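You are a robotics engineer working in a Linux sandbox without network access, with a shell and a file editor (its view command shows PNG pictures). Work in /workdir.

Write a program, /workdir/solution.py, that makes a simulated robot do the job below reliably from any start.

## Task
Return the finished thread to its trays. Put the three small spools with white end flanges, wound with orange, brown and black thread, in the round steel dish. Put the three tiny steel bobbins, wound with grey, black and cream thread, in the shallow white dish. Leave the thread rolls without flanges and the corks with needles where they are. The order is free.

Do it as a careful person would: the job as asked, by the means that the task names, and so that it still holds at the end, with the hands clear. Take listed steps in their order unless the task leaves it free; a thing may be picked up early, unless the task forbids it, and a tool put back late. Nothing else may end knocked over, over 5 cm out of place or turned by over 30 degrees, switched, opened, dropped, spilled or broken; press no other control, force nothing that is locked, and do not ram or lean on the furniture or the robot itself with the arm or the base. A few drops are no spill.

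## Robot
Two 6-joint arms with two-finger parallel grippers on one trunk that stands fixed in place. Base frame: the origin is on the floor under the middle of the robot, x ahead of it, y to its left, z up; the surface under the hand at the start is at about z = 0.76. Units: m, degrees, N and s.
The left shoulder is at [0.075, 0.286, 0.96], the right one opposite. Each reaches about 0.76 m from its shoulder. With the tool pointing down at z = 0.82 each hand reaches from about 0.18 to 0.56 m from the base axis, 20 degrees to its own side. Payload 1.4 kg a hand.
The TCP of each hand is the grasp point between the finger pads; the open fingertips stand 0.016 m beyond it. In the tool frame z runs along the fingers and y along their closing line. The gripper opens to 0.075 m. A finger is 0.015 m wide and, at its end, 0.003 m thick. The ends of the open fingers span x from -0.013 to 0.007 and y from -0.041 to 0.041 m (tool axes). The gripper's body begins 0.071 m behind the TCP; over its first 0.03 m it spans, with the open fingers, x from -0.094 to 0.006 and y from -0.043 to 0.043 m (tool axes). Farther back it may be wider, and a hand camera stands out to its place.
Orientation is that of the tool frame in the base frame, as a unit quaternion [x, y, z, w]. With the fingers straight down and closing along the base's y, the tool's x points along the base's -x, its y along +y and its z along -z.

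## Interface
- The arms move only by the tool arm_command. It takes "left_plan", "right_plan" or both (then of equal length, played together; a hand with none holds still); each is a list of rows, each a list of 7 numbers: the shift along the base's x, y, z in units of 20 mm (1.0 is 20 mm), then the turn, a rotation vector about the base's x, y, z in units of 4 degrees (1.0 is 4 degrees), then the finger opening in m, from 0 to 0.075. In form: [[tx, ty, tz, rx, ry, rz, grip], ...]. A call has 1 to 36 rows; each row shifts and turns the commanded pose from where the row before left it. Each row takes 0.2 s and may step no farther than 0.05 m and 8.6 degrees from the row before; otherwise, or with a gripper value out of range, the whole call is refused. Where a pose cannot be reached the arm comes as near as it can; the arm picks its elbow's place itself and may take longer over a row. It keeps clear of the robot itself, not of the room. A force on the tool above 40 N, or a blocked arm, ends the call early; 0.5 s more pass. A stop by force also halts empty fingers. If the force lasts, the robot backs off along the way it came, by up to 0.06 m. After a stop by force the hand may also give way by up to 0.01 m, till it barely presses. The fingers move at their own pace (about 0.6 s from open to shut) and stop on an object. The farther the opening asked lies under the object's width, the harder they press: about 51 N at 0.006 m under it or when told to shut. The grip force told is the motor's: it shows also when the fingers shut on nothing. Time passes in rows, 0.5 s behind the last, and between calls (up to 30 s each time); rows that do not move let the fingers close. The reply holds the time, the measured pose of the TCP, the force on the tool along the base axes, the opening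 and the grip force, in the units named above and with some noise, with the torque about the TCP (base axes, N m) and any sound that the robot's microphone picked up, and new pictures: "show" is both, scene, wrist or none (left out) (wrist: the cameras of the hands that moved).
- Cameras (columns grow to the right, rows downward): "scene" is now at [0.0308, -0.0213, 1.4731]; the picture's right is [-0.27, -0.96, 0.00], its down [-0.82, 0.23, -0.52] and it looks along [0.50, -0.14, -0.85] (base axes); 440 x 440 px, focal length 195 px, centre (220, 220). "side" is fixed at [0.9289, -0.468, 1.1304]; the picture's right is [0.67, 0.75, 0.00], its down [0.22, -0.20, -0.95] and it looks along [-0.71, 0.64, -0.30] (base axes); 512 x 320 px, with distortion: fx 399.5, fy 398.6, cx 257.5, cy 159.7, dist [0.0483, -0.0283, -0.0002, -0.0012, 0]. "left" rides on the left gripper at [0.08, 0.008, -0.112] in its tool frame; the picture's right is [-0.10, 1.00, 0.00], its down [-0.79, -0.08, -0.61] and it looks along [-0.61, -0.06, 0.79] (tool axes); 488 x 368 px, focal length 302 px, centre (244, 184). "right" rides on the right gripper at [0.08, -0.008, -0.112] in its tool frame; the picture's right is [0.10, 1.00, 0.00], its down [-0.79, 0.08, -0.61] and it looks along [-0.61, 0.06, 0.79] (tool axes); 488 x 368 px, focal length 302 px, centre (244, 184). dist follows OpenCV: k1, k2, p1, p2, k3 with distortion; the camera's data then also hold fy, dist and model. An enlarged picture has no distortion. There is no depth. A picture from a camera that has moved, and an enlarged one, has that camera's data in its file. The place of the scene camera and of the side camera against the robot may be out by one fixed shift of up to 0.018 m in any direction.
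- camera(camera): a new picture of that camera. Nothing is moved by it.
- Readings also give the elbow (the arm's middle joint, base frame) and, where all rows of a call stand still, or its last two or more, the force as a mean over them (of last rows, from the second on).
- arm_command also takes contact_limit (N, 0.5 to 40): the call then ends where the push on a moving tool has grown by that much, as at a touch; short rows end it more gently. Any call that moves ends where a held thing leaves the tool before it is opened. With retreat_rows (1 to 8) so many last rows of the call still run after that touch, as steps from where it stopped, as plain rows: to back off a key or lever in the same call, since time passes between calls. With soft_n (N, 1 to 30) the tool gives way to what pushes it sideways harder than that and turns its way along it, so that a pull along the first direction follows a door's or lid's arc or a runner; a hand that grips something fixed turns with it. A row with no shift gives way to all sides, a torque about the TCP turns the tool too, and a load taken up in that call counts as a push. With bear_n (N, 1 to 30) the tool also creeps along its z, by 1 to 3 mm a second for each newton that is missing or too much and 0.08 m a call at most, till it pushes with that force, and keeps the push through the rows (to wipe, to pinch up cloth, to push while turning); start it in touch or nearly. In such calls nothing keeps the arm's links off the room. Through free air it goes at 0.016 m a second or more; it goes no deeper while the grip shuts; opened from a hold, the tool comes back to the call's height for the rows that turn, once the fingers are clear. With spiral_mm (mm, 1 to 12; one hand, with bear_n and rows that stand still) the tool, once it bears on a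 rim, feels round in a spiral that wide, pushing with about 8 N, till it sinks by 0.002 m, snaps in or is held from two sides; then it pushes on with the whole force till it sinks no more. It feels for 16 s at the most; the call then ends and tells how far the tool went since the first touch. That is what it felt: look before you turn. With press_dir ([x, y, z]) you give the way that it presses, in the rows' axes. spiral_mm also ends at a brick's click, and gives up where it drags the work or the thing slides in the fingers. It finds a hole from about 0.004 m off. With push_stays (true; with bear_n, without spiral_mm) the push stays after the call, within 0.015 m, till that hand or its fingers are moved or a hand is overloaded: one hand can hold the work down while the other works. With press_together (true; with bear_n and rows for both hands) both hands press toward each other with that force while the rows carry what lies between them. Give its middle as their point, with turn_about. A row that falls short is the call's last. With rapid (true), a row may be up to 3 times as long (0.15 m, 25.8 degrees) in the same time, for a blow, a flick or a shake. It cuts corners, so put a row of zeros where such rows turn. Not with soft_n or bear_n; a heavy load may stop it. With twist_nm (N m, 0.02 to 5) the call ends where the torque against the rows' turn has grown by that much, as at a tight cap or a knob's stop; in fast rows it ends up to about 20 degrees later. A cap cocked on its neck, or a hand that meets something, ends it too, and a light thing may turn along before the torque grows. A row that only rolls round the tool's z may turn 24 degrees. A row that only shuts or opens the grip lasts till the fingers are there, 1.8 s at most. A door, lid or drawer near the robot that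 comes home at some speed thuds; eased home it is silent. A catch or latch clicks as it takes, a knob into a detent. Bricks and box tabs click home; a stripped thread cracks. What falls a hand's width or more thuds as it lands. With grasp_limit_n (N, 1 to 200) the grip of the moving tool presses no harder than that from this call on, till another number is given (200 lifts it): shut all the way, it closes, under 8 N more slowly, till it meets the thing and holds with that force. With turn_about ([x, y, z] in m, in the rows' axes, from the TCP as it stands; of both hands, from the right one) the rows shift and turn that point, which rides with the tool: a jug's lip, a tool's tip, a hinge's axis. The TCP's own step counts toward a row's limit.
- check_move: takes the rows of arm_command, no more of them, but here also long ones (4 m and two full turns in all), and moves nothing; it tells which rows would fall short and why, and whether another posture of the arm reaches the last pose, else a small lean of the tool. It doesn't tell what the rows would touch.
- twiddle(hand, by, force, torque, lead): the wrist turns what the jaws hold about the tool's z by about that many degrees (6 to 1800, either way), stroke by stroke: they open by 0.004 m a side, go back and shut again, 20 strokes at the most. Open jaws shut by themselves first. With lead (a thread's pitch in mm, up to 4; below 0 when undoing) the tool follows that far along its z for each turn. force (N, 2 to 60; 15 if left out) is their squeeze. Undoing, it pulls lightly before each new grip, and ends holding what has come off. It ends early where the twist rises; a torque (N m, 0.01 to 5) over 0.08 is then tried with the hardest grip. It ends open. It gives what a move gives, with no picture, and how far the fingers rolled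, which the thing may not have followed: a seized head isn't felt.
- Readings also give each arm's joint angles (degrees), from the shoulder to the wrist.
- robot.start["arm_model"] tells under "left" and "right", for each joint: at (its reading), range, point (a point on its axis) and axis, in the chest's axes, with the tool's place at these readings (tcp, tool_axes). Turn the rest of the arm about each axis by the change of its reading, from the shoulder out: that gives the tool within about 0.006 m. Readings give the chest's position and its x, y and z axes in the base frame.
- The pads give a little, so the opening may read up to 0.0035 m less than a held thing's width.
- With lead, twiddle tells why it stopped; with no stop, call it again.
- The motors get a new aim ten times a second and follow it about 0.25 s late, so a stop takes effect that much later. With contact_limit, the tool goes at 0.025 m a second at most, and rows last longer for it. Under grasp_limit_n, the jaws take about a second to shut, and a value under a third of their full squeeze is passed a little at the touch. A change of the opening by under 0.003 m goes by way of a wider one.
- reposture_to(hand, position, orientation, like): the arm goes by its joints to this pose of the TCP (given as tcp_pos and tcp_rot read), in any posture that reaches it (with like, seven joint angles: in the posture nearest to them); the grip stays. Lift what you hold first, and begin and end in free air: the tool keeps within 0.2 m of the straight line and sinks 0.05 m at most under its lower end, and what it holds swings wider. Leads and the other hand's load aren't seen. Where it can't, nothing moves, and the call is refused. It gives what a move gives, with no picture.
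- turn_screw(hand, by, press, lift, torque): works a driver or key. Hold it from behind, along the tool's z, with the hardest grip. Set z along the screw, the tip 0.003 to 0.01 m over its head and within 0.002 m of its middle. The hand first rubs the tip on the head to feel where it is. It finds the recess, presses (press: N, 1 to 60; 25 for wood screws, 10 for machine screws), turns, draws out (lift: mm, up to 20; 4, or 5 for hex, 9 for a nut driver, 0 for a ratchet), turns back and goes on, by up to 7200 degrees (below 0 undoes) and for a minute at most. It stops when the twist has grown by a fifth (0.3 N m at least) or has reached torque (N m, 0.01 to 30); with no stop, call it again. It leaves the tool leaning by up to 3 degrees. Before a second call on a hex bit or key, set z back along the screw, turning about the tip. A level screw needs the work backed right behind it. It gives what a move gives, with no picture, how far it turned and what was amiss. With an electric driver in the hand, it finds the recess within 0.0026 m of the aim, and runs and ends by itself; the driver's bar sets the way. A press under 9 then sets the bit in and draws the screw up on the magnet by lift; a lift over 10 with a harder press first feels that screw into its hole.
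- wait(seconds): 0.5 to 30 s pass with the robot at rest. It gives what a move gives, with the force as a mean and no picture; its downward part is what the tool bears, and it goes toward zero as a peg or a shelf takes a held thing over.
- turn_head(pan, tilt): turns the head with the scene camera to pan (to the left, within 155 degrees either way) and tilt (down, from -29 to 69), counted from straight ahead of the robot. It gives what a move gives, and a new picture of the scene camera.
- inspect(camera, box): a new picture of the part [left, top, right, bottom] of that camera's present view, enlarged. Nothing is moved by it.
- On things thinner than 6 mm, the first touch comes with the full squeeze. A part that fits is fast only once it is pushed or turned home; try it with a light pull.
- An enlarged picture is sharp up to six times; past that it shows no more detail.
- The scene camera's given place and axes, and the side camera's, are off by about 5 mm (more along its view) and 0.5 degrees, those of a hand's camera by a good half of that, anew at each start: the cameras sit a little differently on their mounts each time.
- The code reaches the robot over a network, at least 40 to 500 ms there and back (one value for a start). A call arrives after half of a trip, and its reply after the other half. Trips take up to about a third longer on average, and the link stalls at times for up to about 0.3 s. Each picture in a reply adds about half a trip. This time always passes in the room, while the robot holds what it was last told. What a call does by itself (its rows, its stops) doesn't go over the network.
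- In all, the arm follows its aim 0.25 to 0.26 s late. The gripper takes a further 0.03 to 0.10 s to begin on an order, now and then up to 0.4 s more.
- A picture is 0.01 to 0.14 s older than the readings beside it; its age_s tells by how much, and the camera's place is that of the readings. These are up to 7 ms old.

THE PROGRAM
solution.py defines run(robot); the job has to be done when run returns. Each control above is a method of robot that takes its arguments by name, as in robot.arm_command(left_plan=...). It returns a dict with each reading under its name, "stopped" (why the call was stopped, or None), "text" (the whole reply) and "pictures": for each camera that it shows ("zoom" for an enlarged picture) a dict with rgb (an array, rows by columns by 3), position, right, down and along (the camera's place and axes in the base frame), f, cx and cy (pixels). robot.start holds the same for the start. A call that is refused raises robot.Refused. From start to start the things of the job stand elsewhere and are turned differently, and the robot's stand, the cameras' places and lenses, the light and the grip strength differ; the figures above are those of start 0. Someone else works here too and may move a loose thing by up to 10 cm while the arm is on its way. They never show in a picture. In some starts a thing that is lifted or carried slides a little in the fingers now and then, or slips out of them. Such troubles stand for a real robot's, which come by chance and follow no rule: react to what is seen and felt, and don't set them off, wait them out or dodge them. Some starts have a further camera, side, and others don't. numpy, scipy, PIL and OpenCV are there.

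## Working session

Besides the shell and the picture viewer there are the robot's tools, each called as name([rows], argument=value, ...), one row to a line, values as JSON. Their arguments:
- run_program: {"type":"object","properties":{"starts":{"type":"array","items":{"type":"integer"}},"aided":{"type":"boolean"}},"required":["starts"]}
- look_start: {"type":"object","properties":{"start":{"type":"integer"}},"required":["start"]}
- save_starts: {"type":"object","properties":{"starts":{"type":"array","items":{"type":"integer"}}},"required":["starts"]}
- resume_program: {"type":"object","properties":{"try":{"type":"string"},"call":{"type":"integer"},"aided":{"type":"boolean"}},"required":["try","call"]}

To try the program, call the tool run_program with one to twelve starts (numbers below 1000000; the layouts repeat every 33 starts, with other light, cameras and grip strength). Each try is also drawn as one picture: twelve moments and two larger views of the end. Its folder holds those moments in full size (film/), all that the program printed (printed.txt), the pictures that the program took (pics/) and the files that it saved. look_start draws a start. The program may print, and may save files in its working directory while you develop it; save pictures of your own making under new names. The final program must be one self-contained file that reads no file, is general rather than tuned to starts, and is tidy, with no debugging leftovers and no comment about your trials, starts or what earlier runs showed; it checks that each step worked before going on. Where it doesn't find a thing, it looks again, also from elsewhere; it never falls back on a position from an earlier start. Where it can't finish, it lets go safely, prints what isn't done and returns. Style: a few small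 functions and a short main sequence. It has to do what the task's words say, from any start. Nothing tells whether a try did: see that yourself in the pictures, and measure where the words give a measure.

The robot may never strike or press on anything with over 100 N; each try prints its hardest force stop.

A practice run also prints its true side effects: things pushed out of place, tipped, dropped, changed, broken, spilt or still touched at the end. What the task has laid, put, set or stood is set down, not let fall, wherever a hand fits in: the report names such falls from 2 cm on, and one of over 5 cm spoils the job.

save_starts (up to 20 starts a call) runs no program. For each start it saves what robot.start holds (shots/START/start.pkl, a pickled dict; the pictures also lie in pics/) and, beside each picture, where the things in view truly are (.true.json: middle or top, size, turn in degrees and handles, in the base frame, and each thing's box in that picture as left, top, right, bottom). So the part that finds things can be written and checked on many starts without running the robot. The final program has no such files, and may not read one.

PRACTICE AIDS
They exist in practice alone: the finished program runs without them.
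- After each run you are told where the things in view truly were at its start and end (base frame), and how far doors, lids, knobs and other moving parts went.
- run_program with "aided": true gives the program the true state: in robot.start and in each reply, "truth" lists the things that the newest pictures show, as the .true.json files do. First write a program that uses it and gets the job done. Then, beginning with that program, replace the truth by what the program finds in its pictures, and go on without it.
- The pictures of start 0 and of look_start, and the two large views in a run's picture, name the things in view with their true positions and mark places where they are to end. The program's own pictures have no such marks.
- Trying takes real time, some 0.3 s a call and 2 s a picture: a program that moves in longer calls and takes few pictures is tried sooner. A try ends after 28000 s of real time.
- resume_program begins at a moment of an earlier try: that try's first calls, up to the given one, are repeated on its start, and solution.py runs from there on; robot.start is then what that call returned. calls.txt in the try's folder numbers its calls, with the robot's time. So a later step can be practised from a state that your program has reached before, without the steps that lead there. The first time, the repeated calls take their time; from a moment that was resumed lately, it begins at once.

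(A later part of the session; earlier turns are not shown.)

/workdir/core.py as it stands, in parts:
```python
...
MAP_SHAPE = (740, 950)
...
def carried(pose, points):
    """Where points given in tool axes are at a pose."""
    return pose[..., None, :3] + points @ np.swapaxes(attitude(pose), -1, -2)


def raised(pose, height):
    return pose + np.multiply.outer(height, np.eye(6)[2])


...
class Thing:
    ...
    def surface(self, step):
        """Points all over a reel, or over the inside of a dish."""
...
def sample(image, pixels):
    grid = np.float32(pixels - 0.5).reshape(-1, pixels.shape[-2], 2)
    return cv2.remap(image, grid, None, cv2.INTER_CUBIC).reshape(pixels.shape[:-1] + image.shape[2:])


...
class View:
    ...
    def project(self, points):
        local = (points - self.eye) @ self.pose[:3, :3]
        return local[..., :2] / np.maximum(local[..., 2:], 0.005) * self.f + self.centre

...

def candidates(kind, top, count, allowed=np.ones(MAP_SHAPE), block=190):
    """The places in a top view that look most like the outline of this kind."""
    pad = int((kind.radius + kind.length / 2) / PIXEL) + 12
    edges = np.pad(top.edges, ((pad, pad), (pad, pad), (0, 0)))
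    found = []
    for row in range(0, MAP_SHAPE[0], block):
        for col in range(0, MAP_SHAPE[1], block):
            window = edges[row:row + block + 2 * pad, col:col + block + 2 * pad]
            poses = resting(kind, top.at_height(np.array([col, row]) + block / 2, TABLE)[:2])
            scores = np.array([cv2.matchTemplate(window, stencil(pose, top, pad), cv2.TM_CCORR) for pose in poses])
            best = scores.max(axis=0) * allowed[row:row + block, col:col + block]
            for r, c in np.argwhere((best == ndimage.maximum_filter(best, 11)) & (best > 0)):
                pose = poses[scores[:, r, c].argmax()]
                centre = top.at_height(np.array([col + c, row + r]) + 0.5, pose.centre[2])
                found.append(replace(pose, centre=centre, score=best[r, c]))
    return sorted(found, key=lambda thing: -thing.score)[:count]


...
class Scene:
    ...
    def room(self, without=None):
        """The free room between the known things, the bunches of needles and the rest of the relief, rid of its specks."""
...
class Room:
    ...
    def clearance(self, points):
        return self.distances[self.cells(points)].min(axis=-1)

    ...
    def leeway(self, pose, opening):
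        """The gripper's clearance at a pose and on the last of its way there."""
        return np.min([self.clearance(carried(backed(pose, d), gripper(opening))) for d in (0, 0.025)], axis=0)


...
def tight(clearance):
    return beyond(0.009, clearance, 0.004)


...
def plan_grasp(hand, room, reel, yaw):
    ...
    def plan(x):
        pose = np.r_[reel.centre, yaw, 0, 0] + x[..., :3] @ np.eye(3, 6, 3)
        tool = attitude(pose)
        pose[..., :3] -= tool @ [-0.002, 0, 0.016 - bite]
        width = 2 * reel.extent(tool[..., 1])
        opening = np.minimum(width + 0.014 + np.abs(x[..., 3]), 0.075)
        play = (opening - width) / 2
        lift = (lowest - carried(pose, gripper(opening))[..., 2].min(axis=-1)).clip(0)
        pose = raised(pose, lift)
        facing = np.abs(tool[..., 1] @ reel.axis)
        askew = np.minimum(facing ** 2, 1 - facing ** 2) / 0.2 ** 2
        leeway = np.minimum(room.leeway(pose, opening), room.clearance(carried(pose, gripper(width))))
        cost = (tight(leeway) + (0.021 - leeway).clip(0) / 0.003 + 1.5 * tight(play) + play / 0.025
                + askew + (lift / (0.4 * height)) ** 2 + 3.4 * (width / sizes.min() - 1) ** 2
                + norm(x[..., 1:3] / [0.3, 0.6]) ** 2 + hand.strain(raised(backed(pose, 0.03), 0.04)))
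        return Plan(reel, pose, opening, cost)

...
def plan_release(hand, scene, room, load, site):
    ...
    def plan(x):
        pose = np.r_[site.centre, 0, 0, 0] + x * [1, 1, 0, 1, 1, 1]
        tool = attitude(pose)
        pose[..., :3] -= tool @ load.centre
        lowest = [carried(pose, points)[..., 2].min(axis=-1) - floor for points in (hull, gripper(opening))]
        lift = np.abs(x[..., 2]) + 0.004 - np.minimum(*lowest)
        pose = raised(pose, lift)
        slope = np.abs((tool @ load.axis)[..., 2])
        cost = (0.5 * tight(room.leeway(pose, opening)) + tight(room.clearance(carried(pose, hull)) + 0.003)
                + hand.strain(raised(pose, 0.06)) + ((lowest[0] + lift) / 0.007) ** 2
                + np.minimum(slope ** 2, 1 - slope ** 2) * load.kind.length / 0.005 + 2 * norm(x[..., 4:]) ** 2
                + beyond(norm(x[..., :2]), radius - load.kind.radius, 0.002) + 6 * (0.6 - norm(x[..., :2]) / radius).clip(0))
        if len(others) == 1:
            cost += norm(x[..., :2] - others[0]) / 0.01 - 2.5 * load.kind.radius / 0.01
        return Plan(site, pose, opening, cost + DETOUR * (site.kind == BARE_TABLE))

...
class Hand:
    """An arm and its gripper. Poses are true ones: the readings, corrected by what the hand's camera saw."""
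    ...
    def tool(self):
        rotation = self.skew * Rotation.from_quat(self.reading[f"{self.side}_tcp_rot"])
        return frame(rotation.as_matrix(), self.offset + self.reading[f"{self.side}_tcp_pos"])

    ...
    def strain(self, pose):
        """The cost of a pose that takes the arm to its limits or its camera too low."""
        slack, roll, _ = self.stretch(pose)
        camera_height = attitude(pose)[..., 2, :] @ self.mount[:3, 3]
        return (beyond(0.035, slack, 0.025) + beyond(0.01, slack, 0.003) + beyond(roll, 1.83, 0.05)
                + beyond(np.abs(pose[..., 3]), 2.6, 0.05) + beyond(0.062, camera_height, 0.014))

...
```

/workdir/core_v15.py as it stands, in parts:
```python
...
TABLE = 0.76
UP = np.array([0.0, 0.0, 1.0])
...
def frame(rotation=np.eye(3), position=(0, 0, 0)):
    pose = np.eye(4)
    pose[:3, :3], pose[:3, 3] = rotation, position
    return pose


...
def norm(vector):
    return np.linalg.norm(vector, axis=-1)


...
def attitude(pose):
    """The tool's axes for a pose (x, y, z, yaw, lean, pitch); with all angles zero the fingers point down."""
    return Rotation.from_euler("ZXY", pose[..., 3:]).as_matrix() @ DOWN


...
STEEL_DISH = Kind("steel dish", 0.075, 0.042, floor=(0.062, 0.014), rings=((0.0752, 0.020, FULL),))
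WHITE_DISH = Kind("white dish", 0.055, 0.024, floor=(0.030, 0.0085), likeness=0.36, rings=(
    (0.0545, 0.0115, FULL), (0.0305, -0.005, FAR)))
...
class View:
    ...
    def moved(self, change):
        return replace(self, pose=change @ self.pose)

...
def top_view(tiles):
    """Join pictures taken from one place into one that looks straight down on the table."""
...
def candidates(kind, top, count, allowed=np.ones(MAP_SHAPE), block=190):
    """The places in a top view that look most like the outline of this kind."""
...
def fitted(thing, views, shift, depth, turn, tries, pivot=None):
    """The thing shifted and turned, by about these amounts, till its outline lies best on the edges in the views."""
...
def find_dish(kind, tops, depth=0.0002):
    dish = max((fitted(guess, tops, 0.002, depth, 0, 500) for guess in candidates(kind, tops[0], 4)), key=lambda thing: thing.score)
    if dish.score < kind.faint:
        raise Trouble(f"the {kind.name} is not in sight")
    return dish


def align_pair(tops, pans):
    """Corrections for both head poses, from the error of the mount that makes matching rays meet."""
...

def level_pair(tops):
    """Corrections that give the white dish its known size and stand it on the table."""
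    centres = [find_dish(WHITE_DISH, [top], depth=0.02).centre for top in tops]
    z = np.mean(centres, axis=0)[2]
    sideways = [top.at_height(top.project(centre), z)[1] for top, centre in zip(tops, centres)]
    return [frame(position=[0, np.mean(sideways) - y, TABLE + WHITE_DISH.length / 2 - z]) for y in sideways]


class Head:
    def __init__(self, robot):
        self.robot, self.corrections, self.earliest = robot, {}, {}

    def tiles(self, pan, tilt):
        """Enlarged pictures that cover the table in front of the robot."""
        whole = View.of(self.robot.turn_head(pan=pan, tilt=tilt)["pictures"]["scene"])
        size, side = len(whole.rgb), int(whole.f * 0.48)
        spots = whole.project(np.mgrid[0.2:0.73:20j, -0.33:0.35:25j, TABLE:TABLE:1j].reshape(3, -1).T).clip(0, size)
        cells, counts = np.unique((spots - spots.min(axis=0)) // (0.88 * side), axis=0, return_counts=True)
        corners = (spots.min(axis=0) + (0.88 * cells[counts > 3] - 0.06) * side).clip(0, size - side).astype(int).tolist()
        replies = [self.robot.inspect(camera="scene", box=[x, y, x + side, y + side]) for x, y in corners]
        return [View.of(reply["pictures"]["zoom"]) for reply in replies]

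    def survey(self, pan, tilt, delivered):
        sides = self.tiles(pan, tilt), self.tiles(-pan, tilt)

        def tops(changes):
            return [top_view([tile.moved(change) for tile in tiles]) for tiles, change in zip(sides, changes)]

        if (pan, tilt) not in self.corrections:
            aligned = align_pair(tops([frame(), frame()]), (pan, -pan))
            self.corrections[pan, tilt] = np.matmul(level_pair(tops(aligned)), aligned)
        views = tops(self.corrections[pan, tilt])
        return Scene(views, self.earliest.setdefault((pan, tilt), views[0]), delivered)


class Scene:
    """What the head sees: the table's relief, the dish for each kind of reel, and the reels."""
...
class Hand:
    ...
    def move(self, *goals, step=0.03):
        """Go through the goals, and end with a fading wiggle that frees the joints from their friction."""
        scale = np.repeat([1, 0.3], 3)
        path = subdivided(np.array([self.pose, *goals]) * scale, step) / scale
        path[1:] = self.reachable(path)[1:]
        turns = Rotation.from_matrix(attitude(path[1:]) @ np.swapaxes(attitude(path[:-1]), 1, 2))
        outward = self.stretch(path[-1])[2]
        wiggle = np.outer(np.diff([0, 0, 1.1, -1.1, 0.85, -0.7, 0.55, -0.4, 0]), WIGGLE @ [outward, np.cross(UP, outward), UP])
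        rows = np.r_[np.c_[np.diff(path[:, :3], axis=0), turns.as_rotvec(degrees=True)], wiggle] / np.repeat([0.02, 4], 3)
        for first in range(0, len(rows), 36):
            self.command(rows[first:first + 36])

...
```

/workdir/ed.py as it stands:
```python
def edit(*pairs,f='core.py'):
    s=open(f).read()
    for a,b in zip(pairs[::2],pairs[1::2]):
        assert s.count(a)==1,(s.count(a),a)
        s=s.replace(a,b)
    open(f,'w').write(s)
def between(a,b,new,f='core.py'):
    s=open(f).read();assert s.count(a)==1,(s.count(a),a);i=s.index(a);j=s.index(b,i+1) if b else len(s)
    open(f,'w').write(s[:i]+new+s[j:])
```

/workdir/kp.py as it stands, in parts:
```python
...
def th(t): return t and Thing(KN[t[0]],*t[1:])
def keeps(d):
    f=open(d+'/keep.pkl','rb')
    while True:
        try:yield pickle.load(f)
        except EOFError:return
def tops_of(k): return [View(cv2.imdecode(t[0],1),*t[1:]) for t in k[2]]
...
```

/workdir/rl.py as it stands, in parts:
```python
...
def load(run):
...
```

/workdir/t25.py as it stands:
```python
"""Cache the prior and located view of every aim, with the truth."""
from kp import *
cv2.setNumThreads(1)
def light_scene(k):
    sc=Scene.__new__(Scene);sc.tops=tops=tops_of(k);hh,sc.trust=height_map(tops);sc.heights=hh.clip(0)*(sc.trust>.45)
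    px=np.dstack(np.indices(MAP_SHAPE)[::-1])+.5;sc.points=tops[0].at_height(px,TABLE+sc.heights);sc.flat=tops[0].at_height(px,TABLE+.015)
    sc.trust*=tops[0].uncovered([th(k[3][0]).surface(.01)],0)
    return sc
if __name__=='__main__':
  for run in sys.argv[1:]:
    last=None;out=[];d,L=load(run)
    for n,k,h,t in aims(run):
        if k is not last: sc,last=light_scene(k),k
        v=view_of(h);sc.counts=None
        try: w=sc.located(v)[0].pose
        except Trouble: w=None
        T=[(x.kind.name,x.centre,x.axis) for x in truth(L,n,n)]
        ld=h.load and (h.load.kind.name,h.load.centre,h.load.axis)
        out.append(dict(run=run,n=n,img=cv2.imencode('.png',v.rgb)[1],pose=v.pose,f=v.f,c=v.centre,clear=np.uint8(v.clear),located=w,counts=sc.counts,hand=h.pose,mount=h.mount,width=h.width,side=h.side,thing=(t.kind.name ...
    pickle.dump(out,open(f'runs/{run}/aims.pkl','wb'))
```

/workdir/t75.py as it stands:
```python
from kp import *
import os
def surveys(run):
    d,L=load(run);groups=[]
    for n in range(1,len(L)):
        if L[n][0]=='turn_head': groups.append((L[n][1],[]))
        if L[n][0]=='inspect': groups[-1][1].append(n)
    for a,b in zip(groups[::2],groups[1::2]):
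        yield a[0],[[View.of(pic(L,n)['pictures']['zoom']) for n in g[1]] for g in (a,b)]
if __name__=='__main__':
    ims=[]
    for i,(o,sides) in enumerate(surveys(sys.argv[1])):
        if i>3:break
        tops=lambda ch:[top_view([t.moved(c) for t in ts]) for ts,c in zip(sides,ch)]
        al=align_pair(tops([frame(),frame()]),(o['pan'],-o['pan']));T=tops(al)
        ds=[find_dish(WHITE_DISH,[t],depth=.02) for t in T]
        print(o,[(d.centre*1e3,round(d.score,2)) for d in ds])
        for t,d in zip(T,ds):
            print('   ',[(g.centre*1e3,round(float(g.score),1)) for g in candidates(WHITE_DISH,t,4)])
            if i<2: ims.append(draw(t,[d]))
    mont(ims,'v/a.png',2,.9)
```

View /workdir/v/a.png

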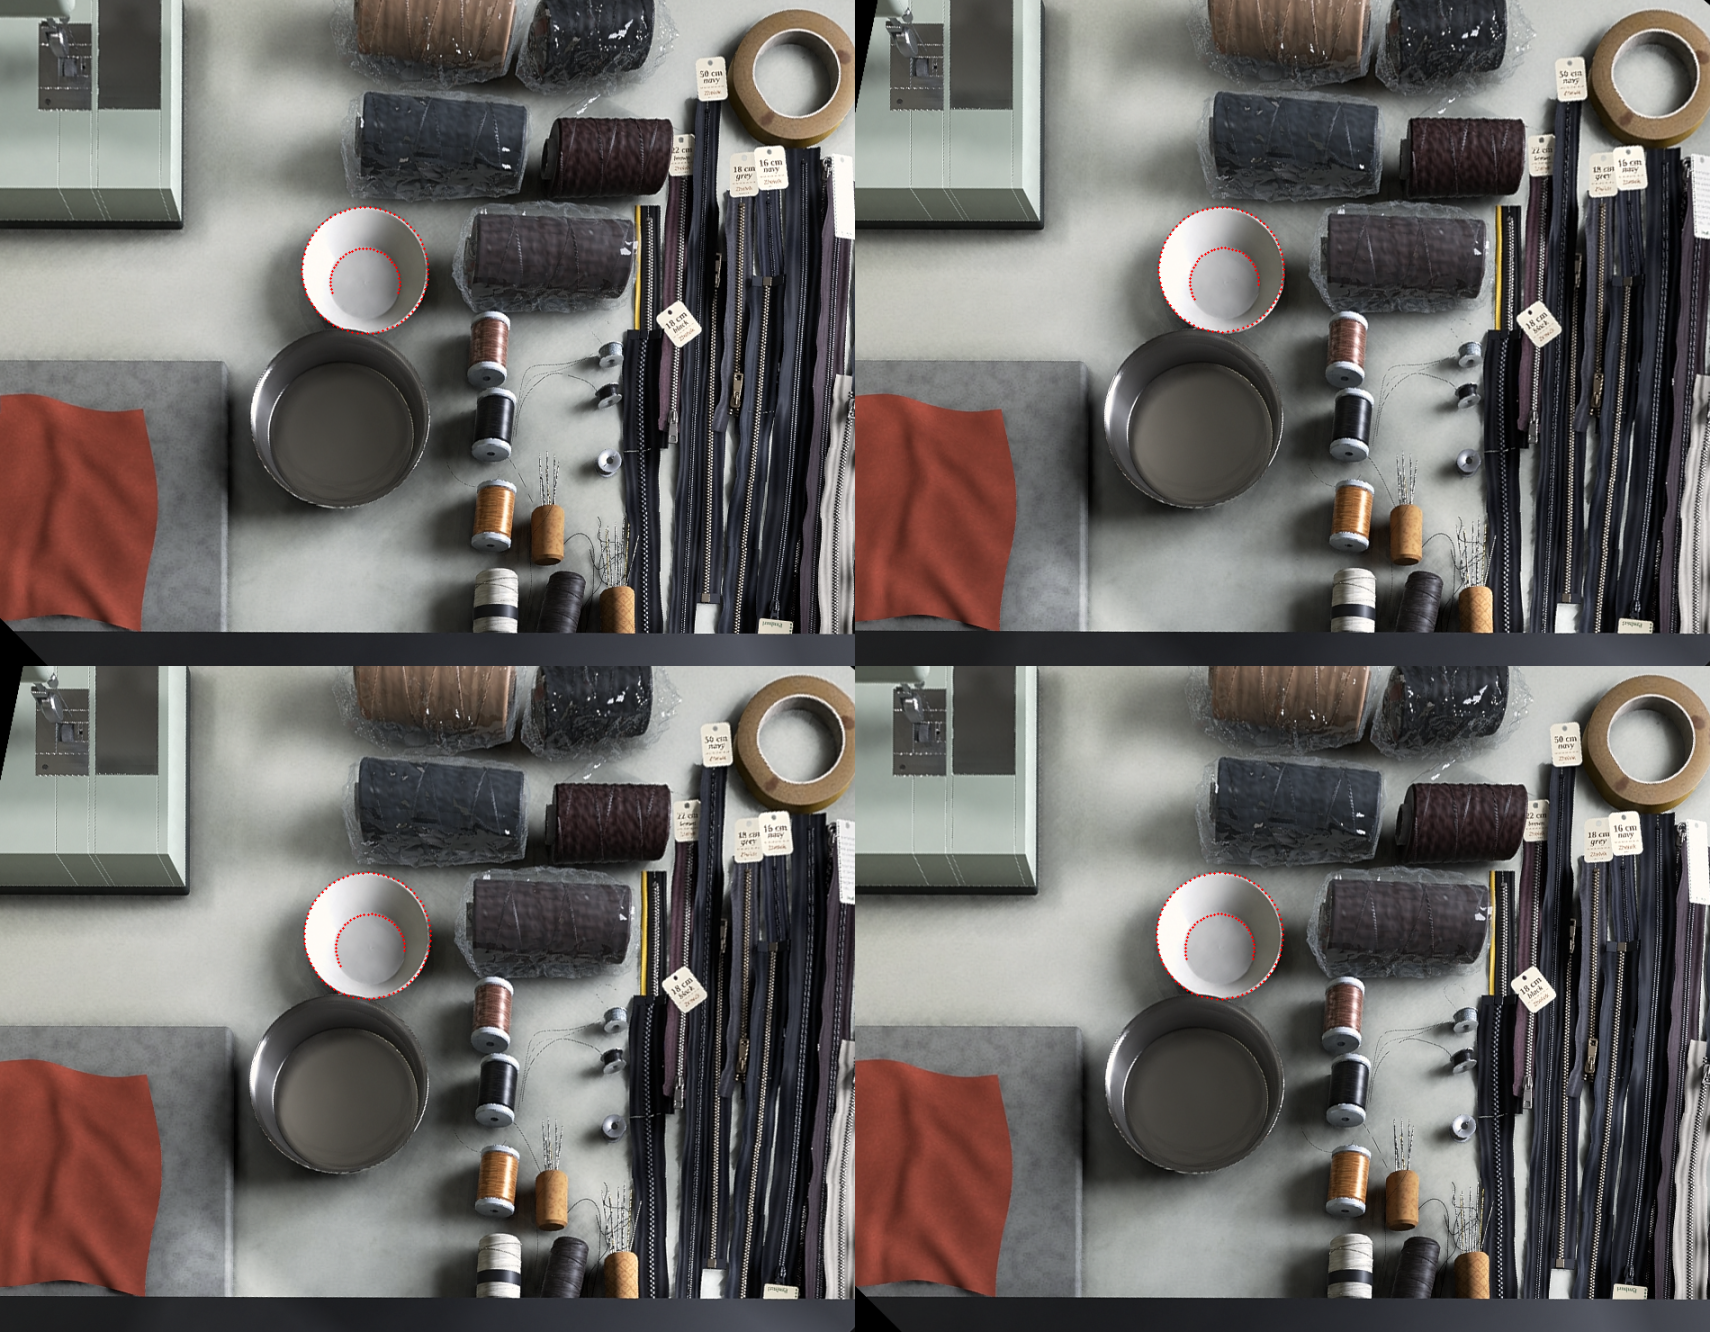

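```bash
cd /workdir && cat > e25.py <<'E'
from ed import *
between('def level_pair(tops):','class Head:','''def level_pair(tops):
    """Corrections that give the white dish its known size and stand it on the table."""
    z = np.mean([find_dish(WHITE_DISH, [top], depth=0.02).centre[2] for top in tops])
    level = frame(position=(TABLE + WHITE_DISH.length / 2 - z) * UP)
    sideways = [find_dish(WHITE_DISH, [top.moved(level)]).centre[1] for top in tops]
    return [frame(position=[0, np.mean(sideways) - y, 0]) @ level for y in sideways]


''')
edit('''        if (pan, tilt) not in self.corrections:
            aligned = align_pair(tops([frame(), frame()]), (pan, -pan))
            self.corrections[pan, tilt] = np.matmul(level_pair(tops(aligned)), aligned)
        views = tops(self.corrections[pan, tilt])
        return Scene(views, self.earliest.setdefault((pan, tilt), views[0]), delivered)
''','''        corrections, earliest = self.outlooks.get((pan, tilt), (None, None))
        if corrections is None:
            aligned = align_pair(tops([frame(), frame()]), (pan, -pan))
            corrections = np.matmul(level_pair(tops(aligned)), aligned)
        views = tops(corrections)
        scene = Scene(views, earliest or views[0], delivered)
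        self.outlooks.setdefault((pan, tilt), (corrections, views[0]))
        return scene
''',
'self.robot, self.corrections, self.earliest = robot, {}, {}','self.robot, self.outlooks = robot, {}',
'''        turns = Rotation.from_matrix(attitude(path[1:]) @ np.swapaxes(attitude(path[:-1]), 1, 2))
''','''        tools = self.skew.inv() * Rotation.from_matrix(attitude(path))
        turns = tools[1:] * tools[:-1].inv()
''')
E
python e25.py && cat > t76.py <<'E'
from t75 import *
import core_v15 as old
from multiprocessing import Pool
def one(d):
    run=os.path.basename(d)
    try:o,sides=next(surveys(run))
    except Exception as e: return None
    tops=lambda ch:[top_view([t.moved(c) for t in ts]) for ts,c in zip(sides,ch)]
    al=align_pair(tops([frame(),frame()]),(o['pan'],-o['pan']));T=tops(al);s=run
    for f in (old.level_pair,level_pair):
        c=f(T);V=tops(np.matmul(c,al))
        try: sc=[find_dish(k,V).score for k in (STEEL_DISH,WHITE_DISH)]
        except Trouble: sc=[0,0]
        s+='  | dy %.2f dz %.1f  %.2f %.2f'%((c[0][1,3]-c[1][1,3])*1e3,c[0][2,3]*1e3,*sc)
    return s
if __name__=='__main__':
    cv2.setNumThreads(1)
    with Pool(2) as p:
        for s in p.imap(one,sorted(sum((glob.glob(f'runs/{p}_*') for p in sys.argv[1:]),[]))): print(s,flush=True)
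E
time python t76.py 019 020 021 022
```

```text
019_start1026  | dy -4.55 dz 3.1  0.75 0.77  | dy -4.49 dz 3.1  0.75 0.77
019_start10861  | dy -3.75 dz 4.0  0.55 0.89  | dy -3.73 dz 4.0  0.55 0.89
019_start2057  | dy -2.46 dz 2.7  0.68 0.73  | dy -2.46 dz 2.7  0.67 0.73
019_start3115  | dy -3.39 dz 4.9  0.61 0.82  | dy -3.39 dz 4.9  0.61 0.82
019_start4229  | dy -1.57 dz 13.2  0.55 0.71  | dy -0.84 dz 13.2  0.57 0.71
019_start5340  | dy -0.94 dz 11.0  0.55 0.72  | dy -0.68 dz 11.0  0.58 0.74
019_start6406  | dy -0.86 dz 8.9  0.59 0.92  | dy -0.91 dz 8.9  0.59 0.92
019_start7518  | dy 0.73 dz 15.2  0.48 0.68  | dy 0.50 dz 15.2  0.49 0.68
019_start8633  | dy -1.89 dz 1.8  0.42 0.78  | dy -1.90 dz 1.8  0.42 0.78
019_start9748  | dy -1.07 dz 13.0  0.60 0.78  | dy -1.12 dz 13.0  0.60 0.78
020_start252939  | dy -2.29 dz 1.7  0.57 0.70  | dy -1.98 dz 1.7  0.58 0.72
020_start265222  | dy 0.30 dz 12.8  0.52 0.69  | dy 0.03 dz 12.8  0.52 0.71
020_start44593  | dy -2.89 dz 7.4  0.63 0.81  | dy -2.88 dz 7.4  0.63 0.81
020_start469625  | dy -3.40 dz 14.5  0.56 0.83  | dy -3.42 dz 14.5  0.56 0.83
020_start486691  | dy -4.46 dz -1.3  0.70 0.76  | dy -4.42 dz -1.3  0.70 0.76
020_start549334  | dy -1.87 dz 1.6  0.72 0.77  | dy -1.85 dz 1.6  0.72 0.77
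020_start583767  | dy -1.08 dz 12.3  0.65 0.80  | dy -1.08 dz 12.3  0.65 0.80
020_start611033  | dy -0.55 dz 12.8  0.70 0.77  | dy -0.60 dz 12.8  0.70 0.78
020_start798089  | dy -1.35 dz 20.7  0.65 0.73  | dy -1.35 dz 20.7  0.65 0.73
020_start839014  | dy -0.85 dz 11.1  0.69 0.79  | dy -0.84 dz 11.1  0.69 0.79
021_start114064  | dy -1.69 dz 8.7  0.62 0.79  | dy -1.71 dz 8.7  0.62 0.79
021_start150728  | dy -2.24 dz 9.8  0.67 0.80  | dy -2.26 dz 9.8  0.67 0.80
021_start187396  | dy 0.19 dz 10.8  0.48 0.70  | dy -0.22 dz 10.8  0.50 0.71
021_start249788  | dy -4.10 dz -6.7  0.68 0.76  | dy -4.10 dz -6.7  0.68 0.76
021_start40749  | dy -3.01 dz 8.2  0.65 0.74  | dy -3.03 dz 8.2  0.65 0.74
021_start693746  | dy -0.98 dz 7.7  0.71 0.80  | dy -1.02 dz 7.7  0.71 0.80
021_start77390  | dy 0.84 dz 19.8  0.41 0.77  | dy 0.94 dz 19.8  0.40 0.78
021_start816786  | dy -1.95 dz 12.6  0.71 0.82  | dy -1.90 dz 12.6  0.71 0.83
021_start836053  | dy -1.02 dz 11.4  0.64 0.76  | dy -0.98 dz 11.4  0.64 0.76
021_start981622  | dy -2.83 dz 12.3  0.64 0.90  | dy -2.81 dz 12.3  0.64 0.90
022_start262866  | dy -1.79 dz 6.5  0.69 0.68  | dy -1.84 dz 6.5  0.70 0.68
022_start326554  | dy -1.68 dz 13.7  0.62 0.79  | dy -1.64 dz 13.7  0.62 0.79
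022_start36445  | dy -1.48 dz 12.2  0.72 0.80  | dy -1.51 dz 12.2  0.72 0.80
022_start387000  | dy -4.95 dz 1.6  0.67 0.74  | dy -4.98 dz 1.6  0.67 0.74
022_start463244  | dy -1.54 dz 8.8  0.73 0.82  | dy -1.49 dz 8.8  0.74 0.82
022_start510206  | dy -2.51 dz 11.0  0.51 0.71  | dy -2.20 dz 11.0  0.55 0.73
022_start745092  | dy -3.80 dz 6.5  0.00 0.00  | dy -4.16 dz 6.5  0.56 0.79
022_start918885  | dy -1.02 dz 8.1  0.63 0.76  | dy -0.99 dz 8.1  0.63 0.76
real	3m12.319s
user	5m58.307s
sys	0m10.818s
```

```bash
cd /workdir && cat > t77.py <<'E'
from t75 import *
import core_v15 as old
o,sides=next(surveys('022_start745092'))
tops=lambda ch:[top_view([t.moved(c) for t in ts]) for ts,c in zip(sides,ch)]
al=align_pair(tops([frame(),frame()]),(o['pan'],-o['pan']));T=tops(al)
for f in (old.level_pair,level_pair):
    V=tops(np.matmul(f(T),al))
    for g in candidates(STEEL_DISH,V[0],8):
        r=fitted(g,V,.002,.0002,0,500);print(g.centre*1e3,round(float(g.score),1),r.centre*1e3,round(r.score,2))
    print()
for d in sorted(glob.glob('runs/02[012]_*')+glob.glob('runs/019_*')):
    ks=[k for k in keeps(d) if k[0]=='scene'];s=d
    for k in (ks[0],ks[3],ks[-1]):
        V=tops_of(k);c=k[3][0][1];G=candidates(STEEL_DISH,V[0],6)
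        s+=' | '+' '.join('%.1f%s'%(g.score,'*' if norm(g.centre-c)<.002 else '~' if norm(g.centre-c)<.01 else '') for g in G[:3])
    print(s)
E
time python t77.py
```

```text
[438.8 270.7 781. ] 4.3 [441.6 268.1 781. ] 0.1
[ 558.4 -128.5  781. ] 4.2 [ 557.8 -130.2  781. ] 0.12
[ 336.2 -144.8  781. ] 4.2 [ 338.3 -144.7  781. ] 0.11
[520.3 -99.8 781. ] 4.0 [521.8 -99.1 781. ] 0.14
[507.9  45.4 781. ] 3.9 [508.6  44.7 781. ] 0.13
[361.1  75.  781. ] 3.9 [361.2  75.  781.1] 0.54
[267.9 242.7 781. ] 3.9 [267.4 240.6 781. ] 0.08
[594.1 -11.3 781. ] 3.8 [593.7 -12.2 781. ] 0.12

[361.1  75.  781. ] 4.9 [361.   75.1 781.1] 0.56
[ 336.2 -144.8  781. ] 4.2 [ 337.9 -144.4  781. ] 0.12
[269.4 242.7 781. ] 4.1 [267.5 241.5 781. ] 0.08
[438.8 269.9 781. ] 4.1 [441.6 268.  781. ] 0.11
[507.9  45.4 781. ] 4.0 [508.6  42.7 781. ] 0.12
[ 558.4 -128.5  781. ] 4.0 [ 557.7 -129.7  781. ] 0.13
[ 520.3 -100.6  781. ] 3.9 [521.9 -99.1 781. ] 0.11
[594.1 -11.3 781. ] 3.8 [593.7 -12.5 781. ] 0.12

runs/019_start1026 | 13.4* 4.2 4.1 | 11.8* 4.2 4.1 | 13.4* 4.2 4.0
runs/019_start10861 | 10.6~ 4.1 4.1 | 11.7~ 4.3 4.2 | 11.4~ 3.9 3.7
runs/019_start2057 | 14.1~ 4.1 4.0 | 13.4~ 4.3 4.1 | 12.3~ 4.1 4.0
runs/019_start3115 | 13.0* 4.8 4.1 | 13.9* 4.7~ 4.2 | 13.8* 4.6 4.3
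runs/019_start4229 | 12.1~ 3.9 3.9 | 11.5~ 4.0 4.0 | 10.6~ 4.5 3.9~
runs/019_start5340 | 12.7* 4.4 4.1 | 13.3~ 4.1 4.0 | 12.9~ 4.1 3.9
runs/019_start6406 | 7.1* 4.7 4.5 | 9.0* 4.8 4.0 | 8.7* 5.6 4.3
runs/019_start7518 | 11.2* 5.3~ 4.3 | 10.7* 4.4 4.1 | 10.1* 4.7 4.7~
runs/019_start8633 | 8.2* 4.6 4.1 | 8.7~ 4.6 4.4 | 9.2* 4.1 4.0
runs/019_start9748 | 12.7* 4.3 4.1 | 11.0~ 4.5 4.3 | 11.2* 4.3 4.3
runs/020_start252939 | 12.4* 4.9 4.9 | 11.2* 4.7 4.4 | 11.6* 4.4 4.0
runs/020_start265222 | 11.6* 4.2 4.0 | 13.2~ 4.5 4.0 | 12.2* 4.6 4.5
runs/020_start44593 | 12.7* 4.1 4.0 | 12.8* 4.2 4.0 | 10.2~ 4.6 4.3
runs/020_start469625 | 13.9~ 4.4 4.2 | 13.4* 4.5 4.5 | 13.5~ 4.1 4.1
runs/020_start486691 | 13.2~ 4.2 4.2 | 13.0~ 4.7 4.3 | 13.8~ 4.9 4.2
runs/020_start549334 | 13.8* 4.1 4.0~ | 11.7* 3.9 3.9 | 13.3* 4.2 4.0
runs/020_start583767 | 12.5* 5.0 4.2~ | 11.9* 4.3 4.3 | 12.4* 4.6 4.3
runs/020_start611033 | 13.0~ 4.4 4.0 | 11.7* 4.5 4.2 | 12.6* 4.0 4.0
runs/020_start798089 | 13.9* 4.0 4.0 | 13.6* 4.3 4.0 | 13.7* 4.1 4.0
runs/020_start839014 | 13.3* 4.6~ 4.3 | 11.8~ 3.9 3.7 | 11.1~ 4.4~ 4.1
runs/021_start114064 | 11.7~ 4.8~ 4.4 | 12.3* 4.2 4.0 | 12.4~ 4.2 4.1
runs/021_start150728 | 14.4* 4.5 4.0 | 13.9* 5.1 4.0 | 13.8* 4.6 4.3
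runs/021_start187396 | 11.1~ 4.3 3.9 | 12.0* 4.2 4.0 | 12.6* 4.1~ 4.1
runs/021_start249788 | 14.7~ 4.2 3.9 | 12.8~ 4.6 4.0 | 12.6~ 4.4 4.1
runs/021_start40749 | 13.0* 4.9 4.3 | 13.3* 4.7 4.3 | 13.8* 4.1 4.0
runs/021_start693746 | 14.3* 4.2 4.1 | 13.2* 4.3 4.1 | 12.7* 4.5 4.3
runs/021_start77390 | 8.9* 4.3 3.9 | 9.5* 4.3 3.8 | 9.9~ 4.2 4.1
runs/021_start816786 | 13.4* 5.3 4.1 | 12.2* 5.2 4.2 | 13.0* 5.4 4.4
runs/021_start836053 | 13.0* 5.7~ 4.5 | 11.4* 4.5 4.0 | 11.6* 5.3 3.9
runs/021_start981622 | 12.8* 4.8 4.1 | 13.7~ 5.1 4.0 | 12.8~ 4.7 4.1
runs/022_start262866 | 13.4~ 4.1 4.0 | 9.9* 4.3 4.3 | 12.3* 4.0 3.9
runs/022_start326554 | 12.9* 4.2 4.1~ | 11.7* 4.1 4.0 | 12.5* 4.8~ 3.9
runs/022_start36445 | 13.9* 4.3 4.0 | 11.1* 4.3 3.9 | 14.4* 4.5 4.2
runs/022_start387000 | 13.7* 4.8 4.7 | 11.2* 5.2 4.4 | 13.4* 4.2 4.1
runs/022_start463244 | 14.2* 4.8 4.0 | 13.1* 4.4 4.0 | 13.7* 3.9 3.8
runs/022_start510206 | 11.4* 4.2 4.0 | 11.2* 4.1 4.0 | 12.3* 4.0 4.0
runs/022_start745092 | 10.8~ 5.4 4.2 | 4.4 4.0 4.0~ | 11.8~ 5.0 4.4
runs/022_start918885 | 13.2~ 4.6 4.5 | 13.4~ 4.9 4.3 | 13.7~ 4.6 4.4
real	0m59.625s
user	0m57.282s
sys	0m1.717s
```

```bash
cd /workdir && cat > e26.py <<'E'
from ed import *
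edit('''def candidates(kind, top, count, allowed=np.ones(MAP_SHAPE), block=190):
    """The places in a top view that look most like the outline of this kind."""
''','''def candidates(kind, top, count, allowed=np.ones(MAP_SHAPE), block=200, overlap=10):
    """The places in a top view that look most like the outline of this kind, as it shows in each block."""
''','''    for row in range(0, MAP_SHAPE[0], block):
        for col in range(0, MAP_SHAPE[1], block):
''','''    for row in range(0, MAP_SHAPE[0], block - overlap):
        for col in range(0, MAP_SHAPE[1], block - overlap):
''',
'''        pose = raised(pose, lift)
        facing = np.abs(tool[..., 1] @ reel.axis)
''','''        facing = np.abs(tool[..., 1] @ reel.axis)
        pose = raised(pose, lift + 0.003 * facing)  # flat ends can be held higher, clear of a loose thread end
''',
'''        slope = np.abs((tool @ load.axis)[..., 2])
        cost = (0.5 * tight(room.leeway(pose, opening)) + tight(room.clearance(carried(pose, hull)) + 0.003)
                + hand.strain(raised(pose, 0.06)) + ((lowest[0] + lift) / 0.007) ** 2
''','''        gap, slope = lowest[0] + lift, np.abs((tool @ load.axis)[..., 2])
        landed = carried(raised(pose, 0.004 - gap), hull)
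        cost = (0.5 * tight(room.leeway(pose, opening)) + tight(room.clearance(landed) + 0.003)
                + hand.strain(raised(pose, 0.06)) + (gap / 0.007) ** 2
''',
'''            cost += norm(x[..., :2] - others[0]) / 0.01 - 2.5 * load.kind.radius / 0.01
''','''            cost += (norm(x[..., :2] - others[0]).clip(2 * load.kind.radius) - 2.5 * load.kind.radius) / 0.01
''')
E
python e26.py && sed -i 's/^for d in sorted/for d in [] and sorted/' t77.py && python t77.py | head -4; cat t62.py; cat t59.py
```

```text
[361.1  72.6 781. ] 12.3 [361.1  75.  781.1] 0.52
[438.8 270.7 781. ] 4.6 [441.6 268.1 781. ] 0.1
[507.9  46.2 781. ] 3.9 [508.6  44.7 781. ] 0.12
[269.4 242.7 781. ] 3.8 [267.4 240.5 781. ] 0.07
"""Planned grasps for the first spool and the flat bobbin, against the true neighbours."""
from t25 import *
from multiprocessing import Pool
from scipy.spatial import cKDTree
import os
class R: pass
def prep(run):
    f=f'v/r62_{run}.pkl'
    if os.path.exists(f): return pickle.load(open(f,'rb'))
    d,L=load(run);r=R();r.start=pic(L,0);hands=[Hand(r,h) for h in('left','right')]
    for h in hands: h.robot=None;h.reading={k:v for k,v in h.reading.items() if k!='pictures'}
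    o=[];seen=set()
    for k in keeps(d):
        if k[0]!='scene': continue
        T=[th(x) for x in k[3]];sc=Scene.__new__(Scene);sc.dishes=dict(zip(HOME,T[:2]))
        out=[t for t in T[2:] if not sc.at_home(t)]
        if not out: continue
        reel=min(out,key=lambda t:(t.kind!=SPOOL,t.centre[0]))
        key=reel.kind.name,abs(reel.axis[2])>.9
        if key in seen or key==('bobbin',False): continue
        seen.add(key);sc=light_scene(k);sc.dishes=dict(zip(HOME,T[:2]));sc.reels=T[2:];del sc.points,sc.flat;sc.tops=sc.tops[:1]
        o.append((sc,reel))
    pickle.dump((hands,o),open(f,'wb'));return hands,o
def job(run):
    hands,S=prep(run);o=[]
    c=np.r_[S[0][0].dishes[SPOOL].centre[:2],0]
    cork=Thing(Kind('c',.014,.046),c+[-.088,-.18,.774],np.eye(3)[0]).surface(.002)
    roll=Thing(Kind('c',.019,.057),c+[-.151,-.135,.779],np.eye(3)[0]).surface(.002)
    nd=np.concatenate([np.linspace(c+[-.065,-.18+y*.5,.774+z*.5],c+[-.022,-.18+y,.774+z],20) for y,z in((-.006,.015),(.003,.017),(0,.008),(-.009,.002),(.009,.005))])
    nd2=np.mgrid[-.135:-.085:12j,-.255:-.225:8j,.77:.793:6j].reshape(3,-1).T+c
    tree=cKDTree(np.r_[cork,nd,nd2,roll])
    for sc,reel in S:
        room=sc.room(reel);h,g=choose_grasp(hands,sc,room,reel,[])
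        cl=min(tree.query(carried(backed(g.pose,b),np.concatenate(gripper_parts(w,.002))))[0].min() for w,b in((g.opening,0),(g.opening,.01),(2*reel.extent(attitude(g.pose)[:,1]),0)))
        o.append('%s%s%s o%.0f c%.1f m%.0f t%.0f'%(reel.kind.name[0].upper(),h.side[0],np.degrees(g.pose[3:]).astype(int).tolist(),g.opening*1e3,g.cost,room.leeway(g.pose,g.opening)*1e3,cl*1e3))
    return '%-16s '%run+' | '.join('%-40s'%x for x in o)
if __name__=='__main__':
    with Pool(2) as p: print('\n'.join(p.map(job,sys.argv[1:],1)))
import re,glob,sys,numpy as np
rows=[]
for f in sorted(sum((glob.glob(f'runs/{p}_*/dev.txt') for p in sys.argv[1:]),[])):
    for part in open(f).read().split('GRASP')[1:]:
        part=part.split('SCENE')[0];head=part.split('\n')[0]
        op=float(re.search(r'open (\d+)',head)[1]);g=re.search(r'grip 0.0 -> ([\d.]+)',part);t=re.search(r'TROUBLE (.*)',part)
        k=re.search(r'fit (spool|bobbin)',part);pre=part.split('grip')[0]
        sh=re.findall(r'\[(\d+) \d+s\]   shift z\d+ (\[.*?\]) F (\[.*?\])',pre.split('TROUBLE')[0])
        rows.append((k and k[1],op,g and float(g[1]),t and t[1][:28],f[5:-8],head,sh[-1][1:] if sh else '',int(sh[-1][0])-int(sh[-2][0]) if len(sh)>1 else 0))
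for r in sorted(rows,key=lambda r:(str(r[0]),r[1])):
    if r[3] or r[2] is None or r[1]-r[2]<11.5 or r[1]>54: print(*r)
```

```bash
cd /workdir && sed -n 1,25p t25.py; cat > t78.py <<'E'
from t25 import *
from multiprocessing import Pool
import os,core_v15 as old
class R: pass
def job(d):
    run=os.path.basename(d);_,L=load(run);r=R();r.start=pic(L,0);H={h:Hand(r,h) for h in('left','right')};o=[]
    for k in keeps(d):
        if k[0]=='scene': K=k;done=False;continue
        _,n,side,mount,off,skew,ld,thing=k
        if not ld or done: continue
        done=True;T=[th(x) for x in K[3]];sc=light_scene(K);sc.dishes=dict(zip(HOME,T[:2]));sc.reels=T[2:]
        h=H[side];h.offset,h.skew=off,Rotation.from_rotvec(skew);ld=th(ld);room=sc.room();s='%-16s %d %s %s'%(run,n,side[0],ld.kind.name[0]);cs=[]
        for f in (old.plan_release,plan_release):
            p=f(h,sc,room,ld,sc.dishes[ld.kind]);site=p.thing
            gap=carried(p.pose,ld.surface(.003))[:,2].min()-(TABLE+site.kind.floor[1]);c=(carried(p.pose,ld.centre[None])[0]-site.centre)[:2]*1e3
            s+=' | cost %5.1f gap %4.1f r %2.0f %-18s'%(p.cost,gap*1e3,norm(c),np.degrees(p.pose[3:]).astype(int).tolist());cs.append((p.cost,gap))
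        o.append((s,cs))
    return o
if __name__=='__main__':
    cv2.setNumThreads(1)
    with Pool(2) as p: O=sum(p.map(job,sorted(sum((glob.glob(f'runs/{p}_*') for p in sys.argv[1:]),[])),1),[])
    print(len(O),np.mean([c for _,c in O],0)*[1,1e3])
    for s,c in O:
        if max(c[0][0],c[1][0])>4.5 or max(c[0][1],c[1][1])>.007: print(s)
E
time python t78.py 019 020 021 022
```

```text
"""Cache the prior and located view of every aim, with the truth."""
from kp import *
cv2.setNumThreads(1)
def light_scene(k):
    sc=Scene.__new__(Scene);sc.tops=tops=tops_of(k);hh,sc.trust=height_map(tops);sc.heights=hh.clip(0)*(sc.trust>.45)
    px=np.dstack(np.indices(MAP_SHAPE)[::-1])+.5;sc.points=tops[0].at_height(px,TABLE+sc.heights);sc.flat=tops[0].at_height(px,TABLE+.015)
    sc.trust*=tops[0].uncovered([th(k[3][0]).surface(.01)],0)
    return sc
if __name__=='__main__':
  for run in sys.argv[1:]:
    last=None;out=[];d,L=load(run)
    for n,k,h,t in aims(run):
        if k is not last: sc,last=light_scene(k),k
        v=view_of(h);sc.counts=None
        try: w=sc.located(v)[0].pose
        except Trouble: w=None
        T=[(x.kind.name,x.centre,x.axis) for x in truth(L,n,n)]
        ld=h.load and (h.load.kind.name,h.load.centre,h.load.axis)
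        out.append(dict(run=run,n=n,img=cv2.imencode('.png',v.rgb)[1],pose=v.pose,f=v.f,c=v.centre,clear=np.uint8(v.clear),located=w,counts=sc.counts,hand=h.pose,mount=h.mount,width=h.width,side=h.side,thing=(t.kind.name,t.centre,t.axis),things=k[3],load=ld,truth=T))
    pickle.dump(out,open(f'runs/{run}/aims.pkl','wb'))
233 [[1.4 4.5]
 [1.4 4.4]]
019_start4229    238 r b | cost   5.1 gap  9.4 r 18 [123, -49, -13]    | cost   4.6 gap  8.1 r 19 [123, -49, -16]   
019_start5340    271 r b | cost   5.4 gap  9.0 r 19 [-70, 44, 0]       | cost   5.4 gap  9.6 r 19 [-65, 47, -7]     
019_start8633    113 l s | cost   4.9 gap 10.5 r 44 [82, -16, 10]      | cost   5.2 gap  9.7 r 41 [-117, 10, 14]    
020_start611033  265 r b | cost   6.9 gap 12.4 r 19 [115, -49, -18]    | cost   6.5 gap 10.2 r 20 [117, -49, -17]   
021_start114064  249 r b | cost   3.4 gap  8.5 r 19 [126, -46, -7]     | cost   3.2 gap  8.1 r 19 [132, -47, -8]    
021_start187396  158 r b | cost   2.9 gap  7.2 r 18 [-67, 35, 0]       | cost   2.9 gap  7.2 r 18 [-67, 35, 0]      
021_start187396  244 r b | cost   3.1 gap  7.2 r 20 [143, -39, 3]      | cost   3.0 gap  5.7 r 20 [143, -38, 0]     
021_start249788  277 r b | cost   3.4 gap  7.9 r 19 [-69, 37, 0]       | cost   3.4 gap  8.1 r 19 [-67, 38, 0]      
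021_start40749   156 r b | cost   3.1 gap  7.3 r 18 [-76, 39, 1]       | cost   3.2 gap  7.3 r 18 [-70, 38, 0]      
021_start77390   162 r b | cost   3.7 gap  7.1 r 17 [-62, 41, 0]       | cost   3.7 gap  7.1 r 17 [-62, 41, 0]      
021_start77390   250 r b | cost   3.9 gap  7.3 r 20 [137, -45, -7]     | cost   3.9 gap  7.9 r 20 [130, -47, -7]    
021_start836053  120 l s | cost   4.1 gap  8.3 r 40 [100, -1, 42]      | cost   4.4 gap  6.5 r 41 [96, -1, 41]      
021_start836053  246 r b | cost   4.1 gap  7.5 r 20 [114, -48, -16]    | cost   4.1 gap  6.5 r 19 [115, -48, -16]   
022_start262866  259 r b | cost   5.7 gap 13.5 r 20 [-70, 37, 7]       | cost   5.7 gap 10.2 r 20 [147, -44, 1]     
022_start36445   244 r b | cost   2.3 gap 11.6 r 18 [149, -26, 1]      | cost   2.4 gap  6.0 r 19 [-61, 31, -1]     
022_start918885  355 r s | cost   2.6 gap  7.9 r 39 [117, -22, -21]    | cost   2.7 gap  4.9 r 41 [-19, 22, -19]    
real	8m40.536s
user	16m15.396s
sys	0m27.442s
```

```bash
cd /workdir && cat > t79.py <<'E'
from t25 import *
for run in sys.argv[1:]:
    ks=[k for k in keeps('runs/'+run) if k[0]=='scene']
    for k in (ks[0],ks[-5]):
        sc=light_scene(k);top=sc.tops[0];s=''
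        for t in map(th,k[3][2:]):
            a=np.linspace(0,6.28,40);ring=t.centre+(t.kind.length/2+t.kind.radius)*np.c_[np.cos(a),np.sin(a),0*a]
            h=sample(np.float32(sc.heights),top.project(ring));s+=' %s%s %s'%(t.kind.name[0],np.round(t.centre[:2]*1e3).astype(int),np.round(np.percentile(h,[15,30,50])*1e3).astype(int))
        print(run,s)
    cv2.imwrite('v/a.png',np.hstack([top.rgb[...,::-1],cv2.applyColorMap(np.uint8((sc.heights*5000).clip(0,255)),cv2.COLORMAP_JET)])[::2,::2])
E
python t79.py 022_start463244 022_start510206
```

```text
022_start463244  s[420  -4] [0 0 0] s[341  -5] [0 0 0] s[485   1] [0 0 0] b[ 486 -107] [0 0 2] b[ 450 -105] [0 0 1]
022_start463244  s[438 106] [ 0  4 24] s[412 154] [0 0 7] s[382  97] [0 0 3] s[399 121] [ 0 11 37] b[472 262] [ 0 13 15] b[ 380 -102] [0 0 0] b[525  87] [ 0  4 10] b[535  93] [0 1 8]
022_start510206  s[412  53] [0 0 0] s[478  59] [0 0 0] s[333  53] [0 0 1] b[479 -51] [0 0 1] b[399 -51] [0 1 3] b[443 -49] [0 0 3]
022_start510206  s[430 220] [0 0 0] s[409 154] [ 0 13 33] s[364 180] [0 0 2] b[524 157] [ 3  8 12] b[515 173] [0 0 3]
```

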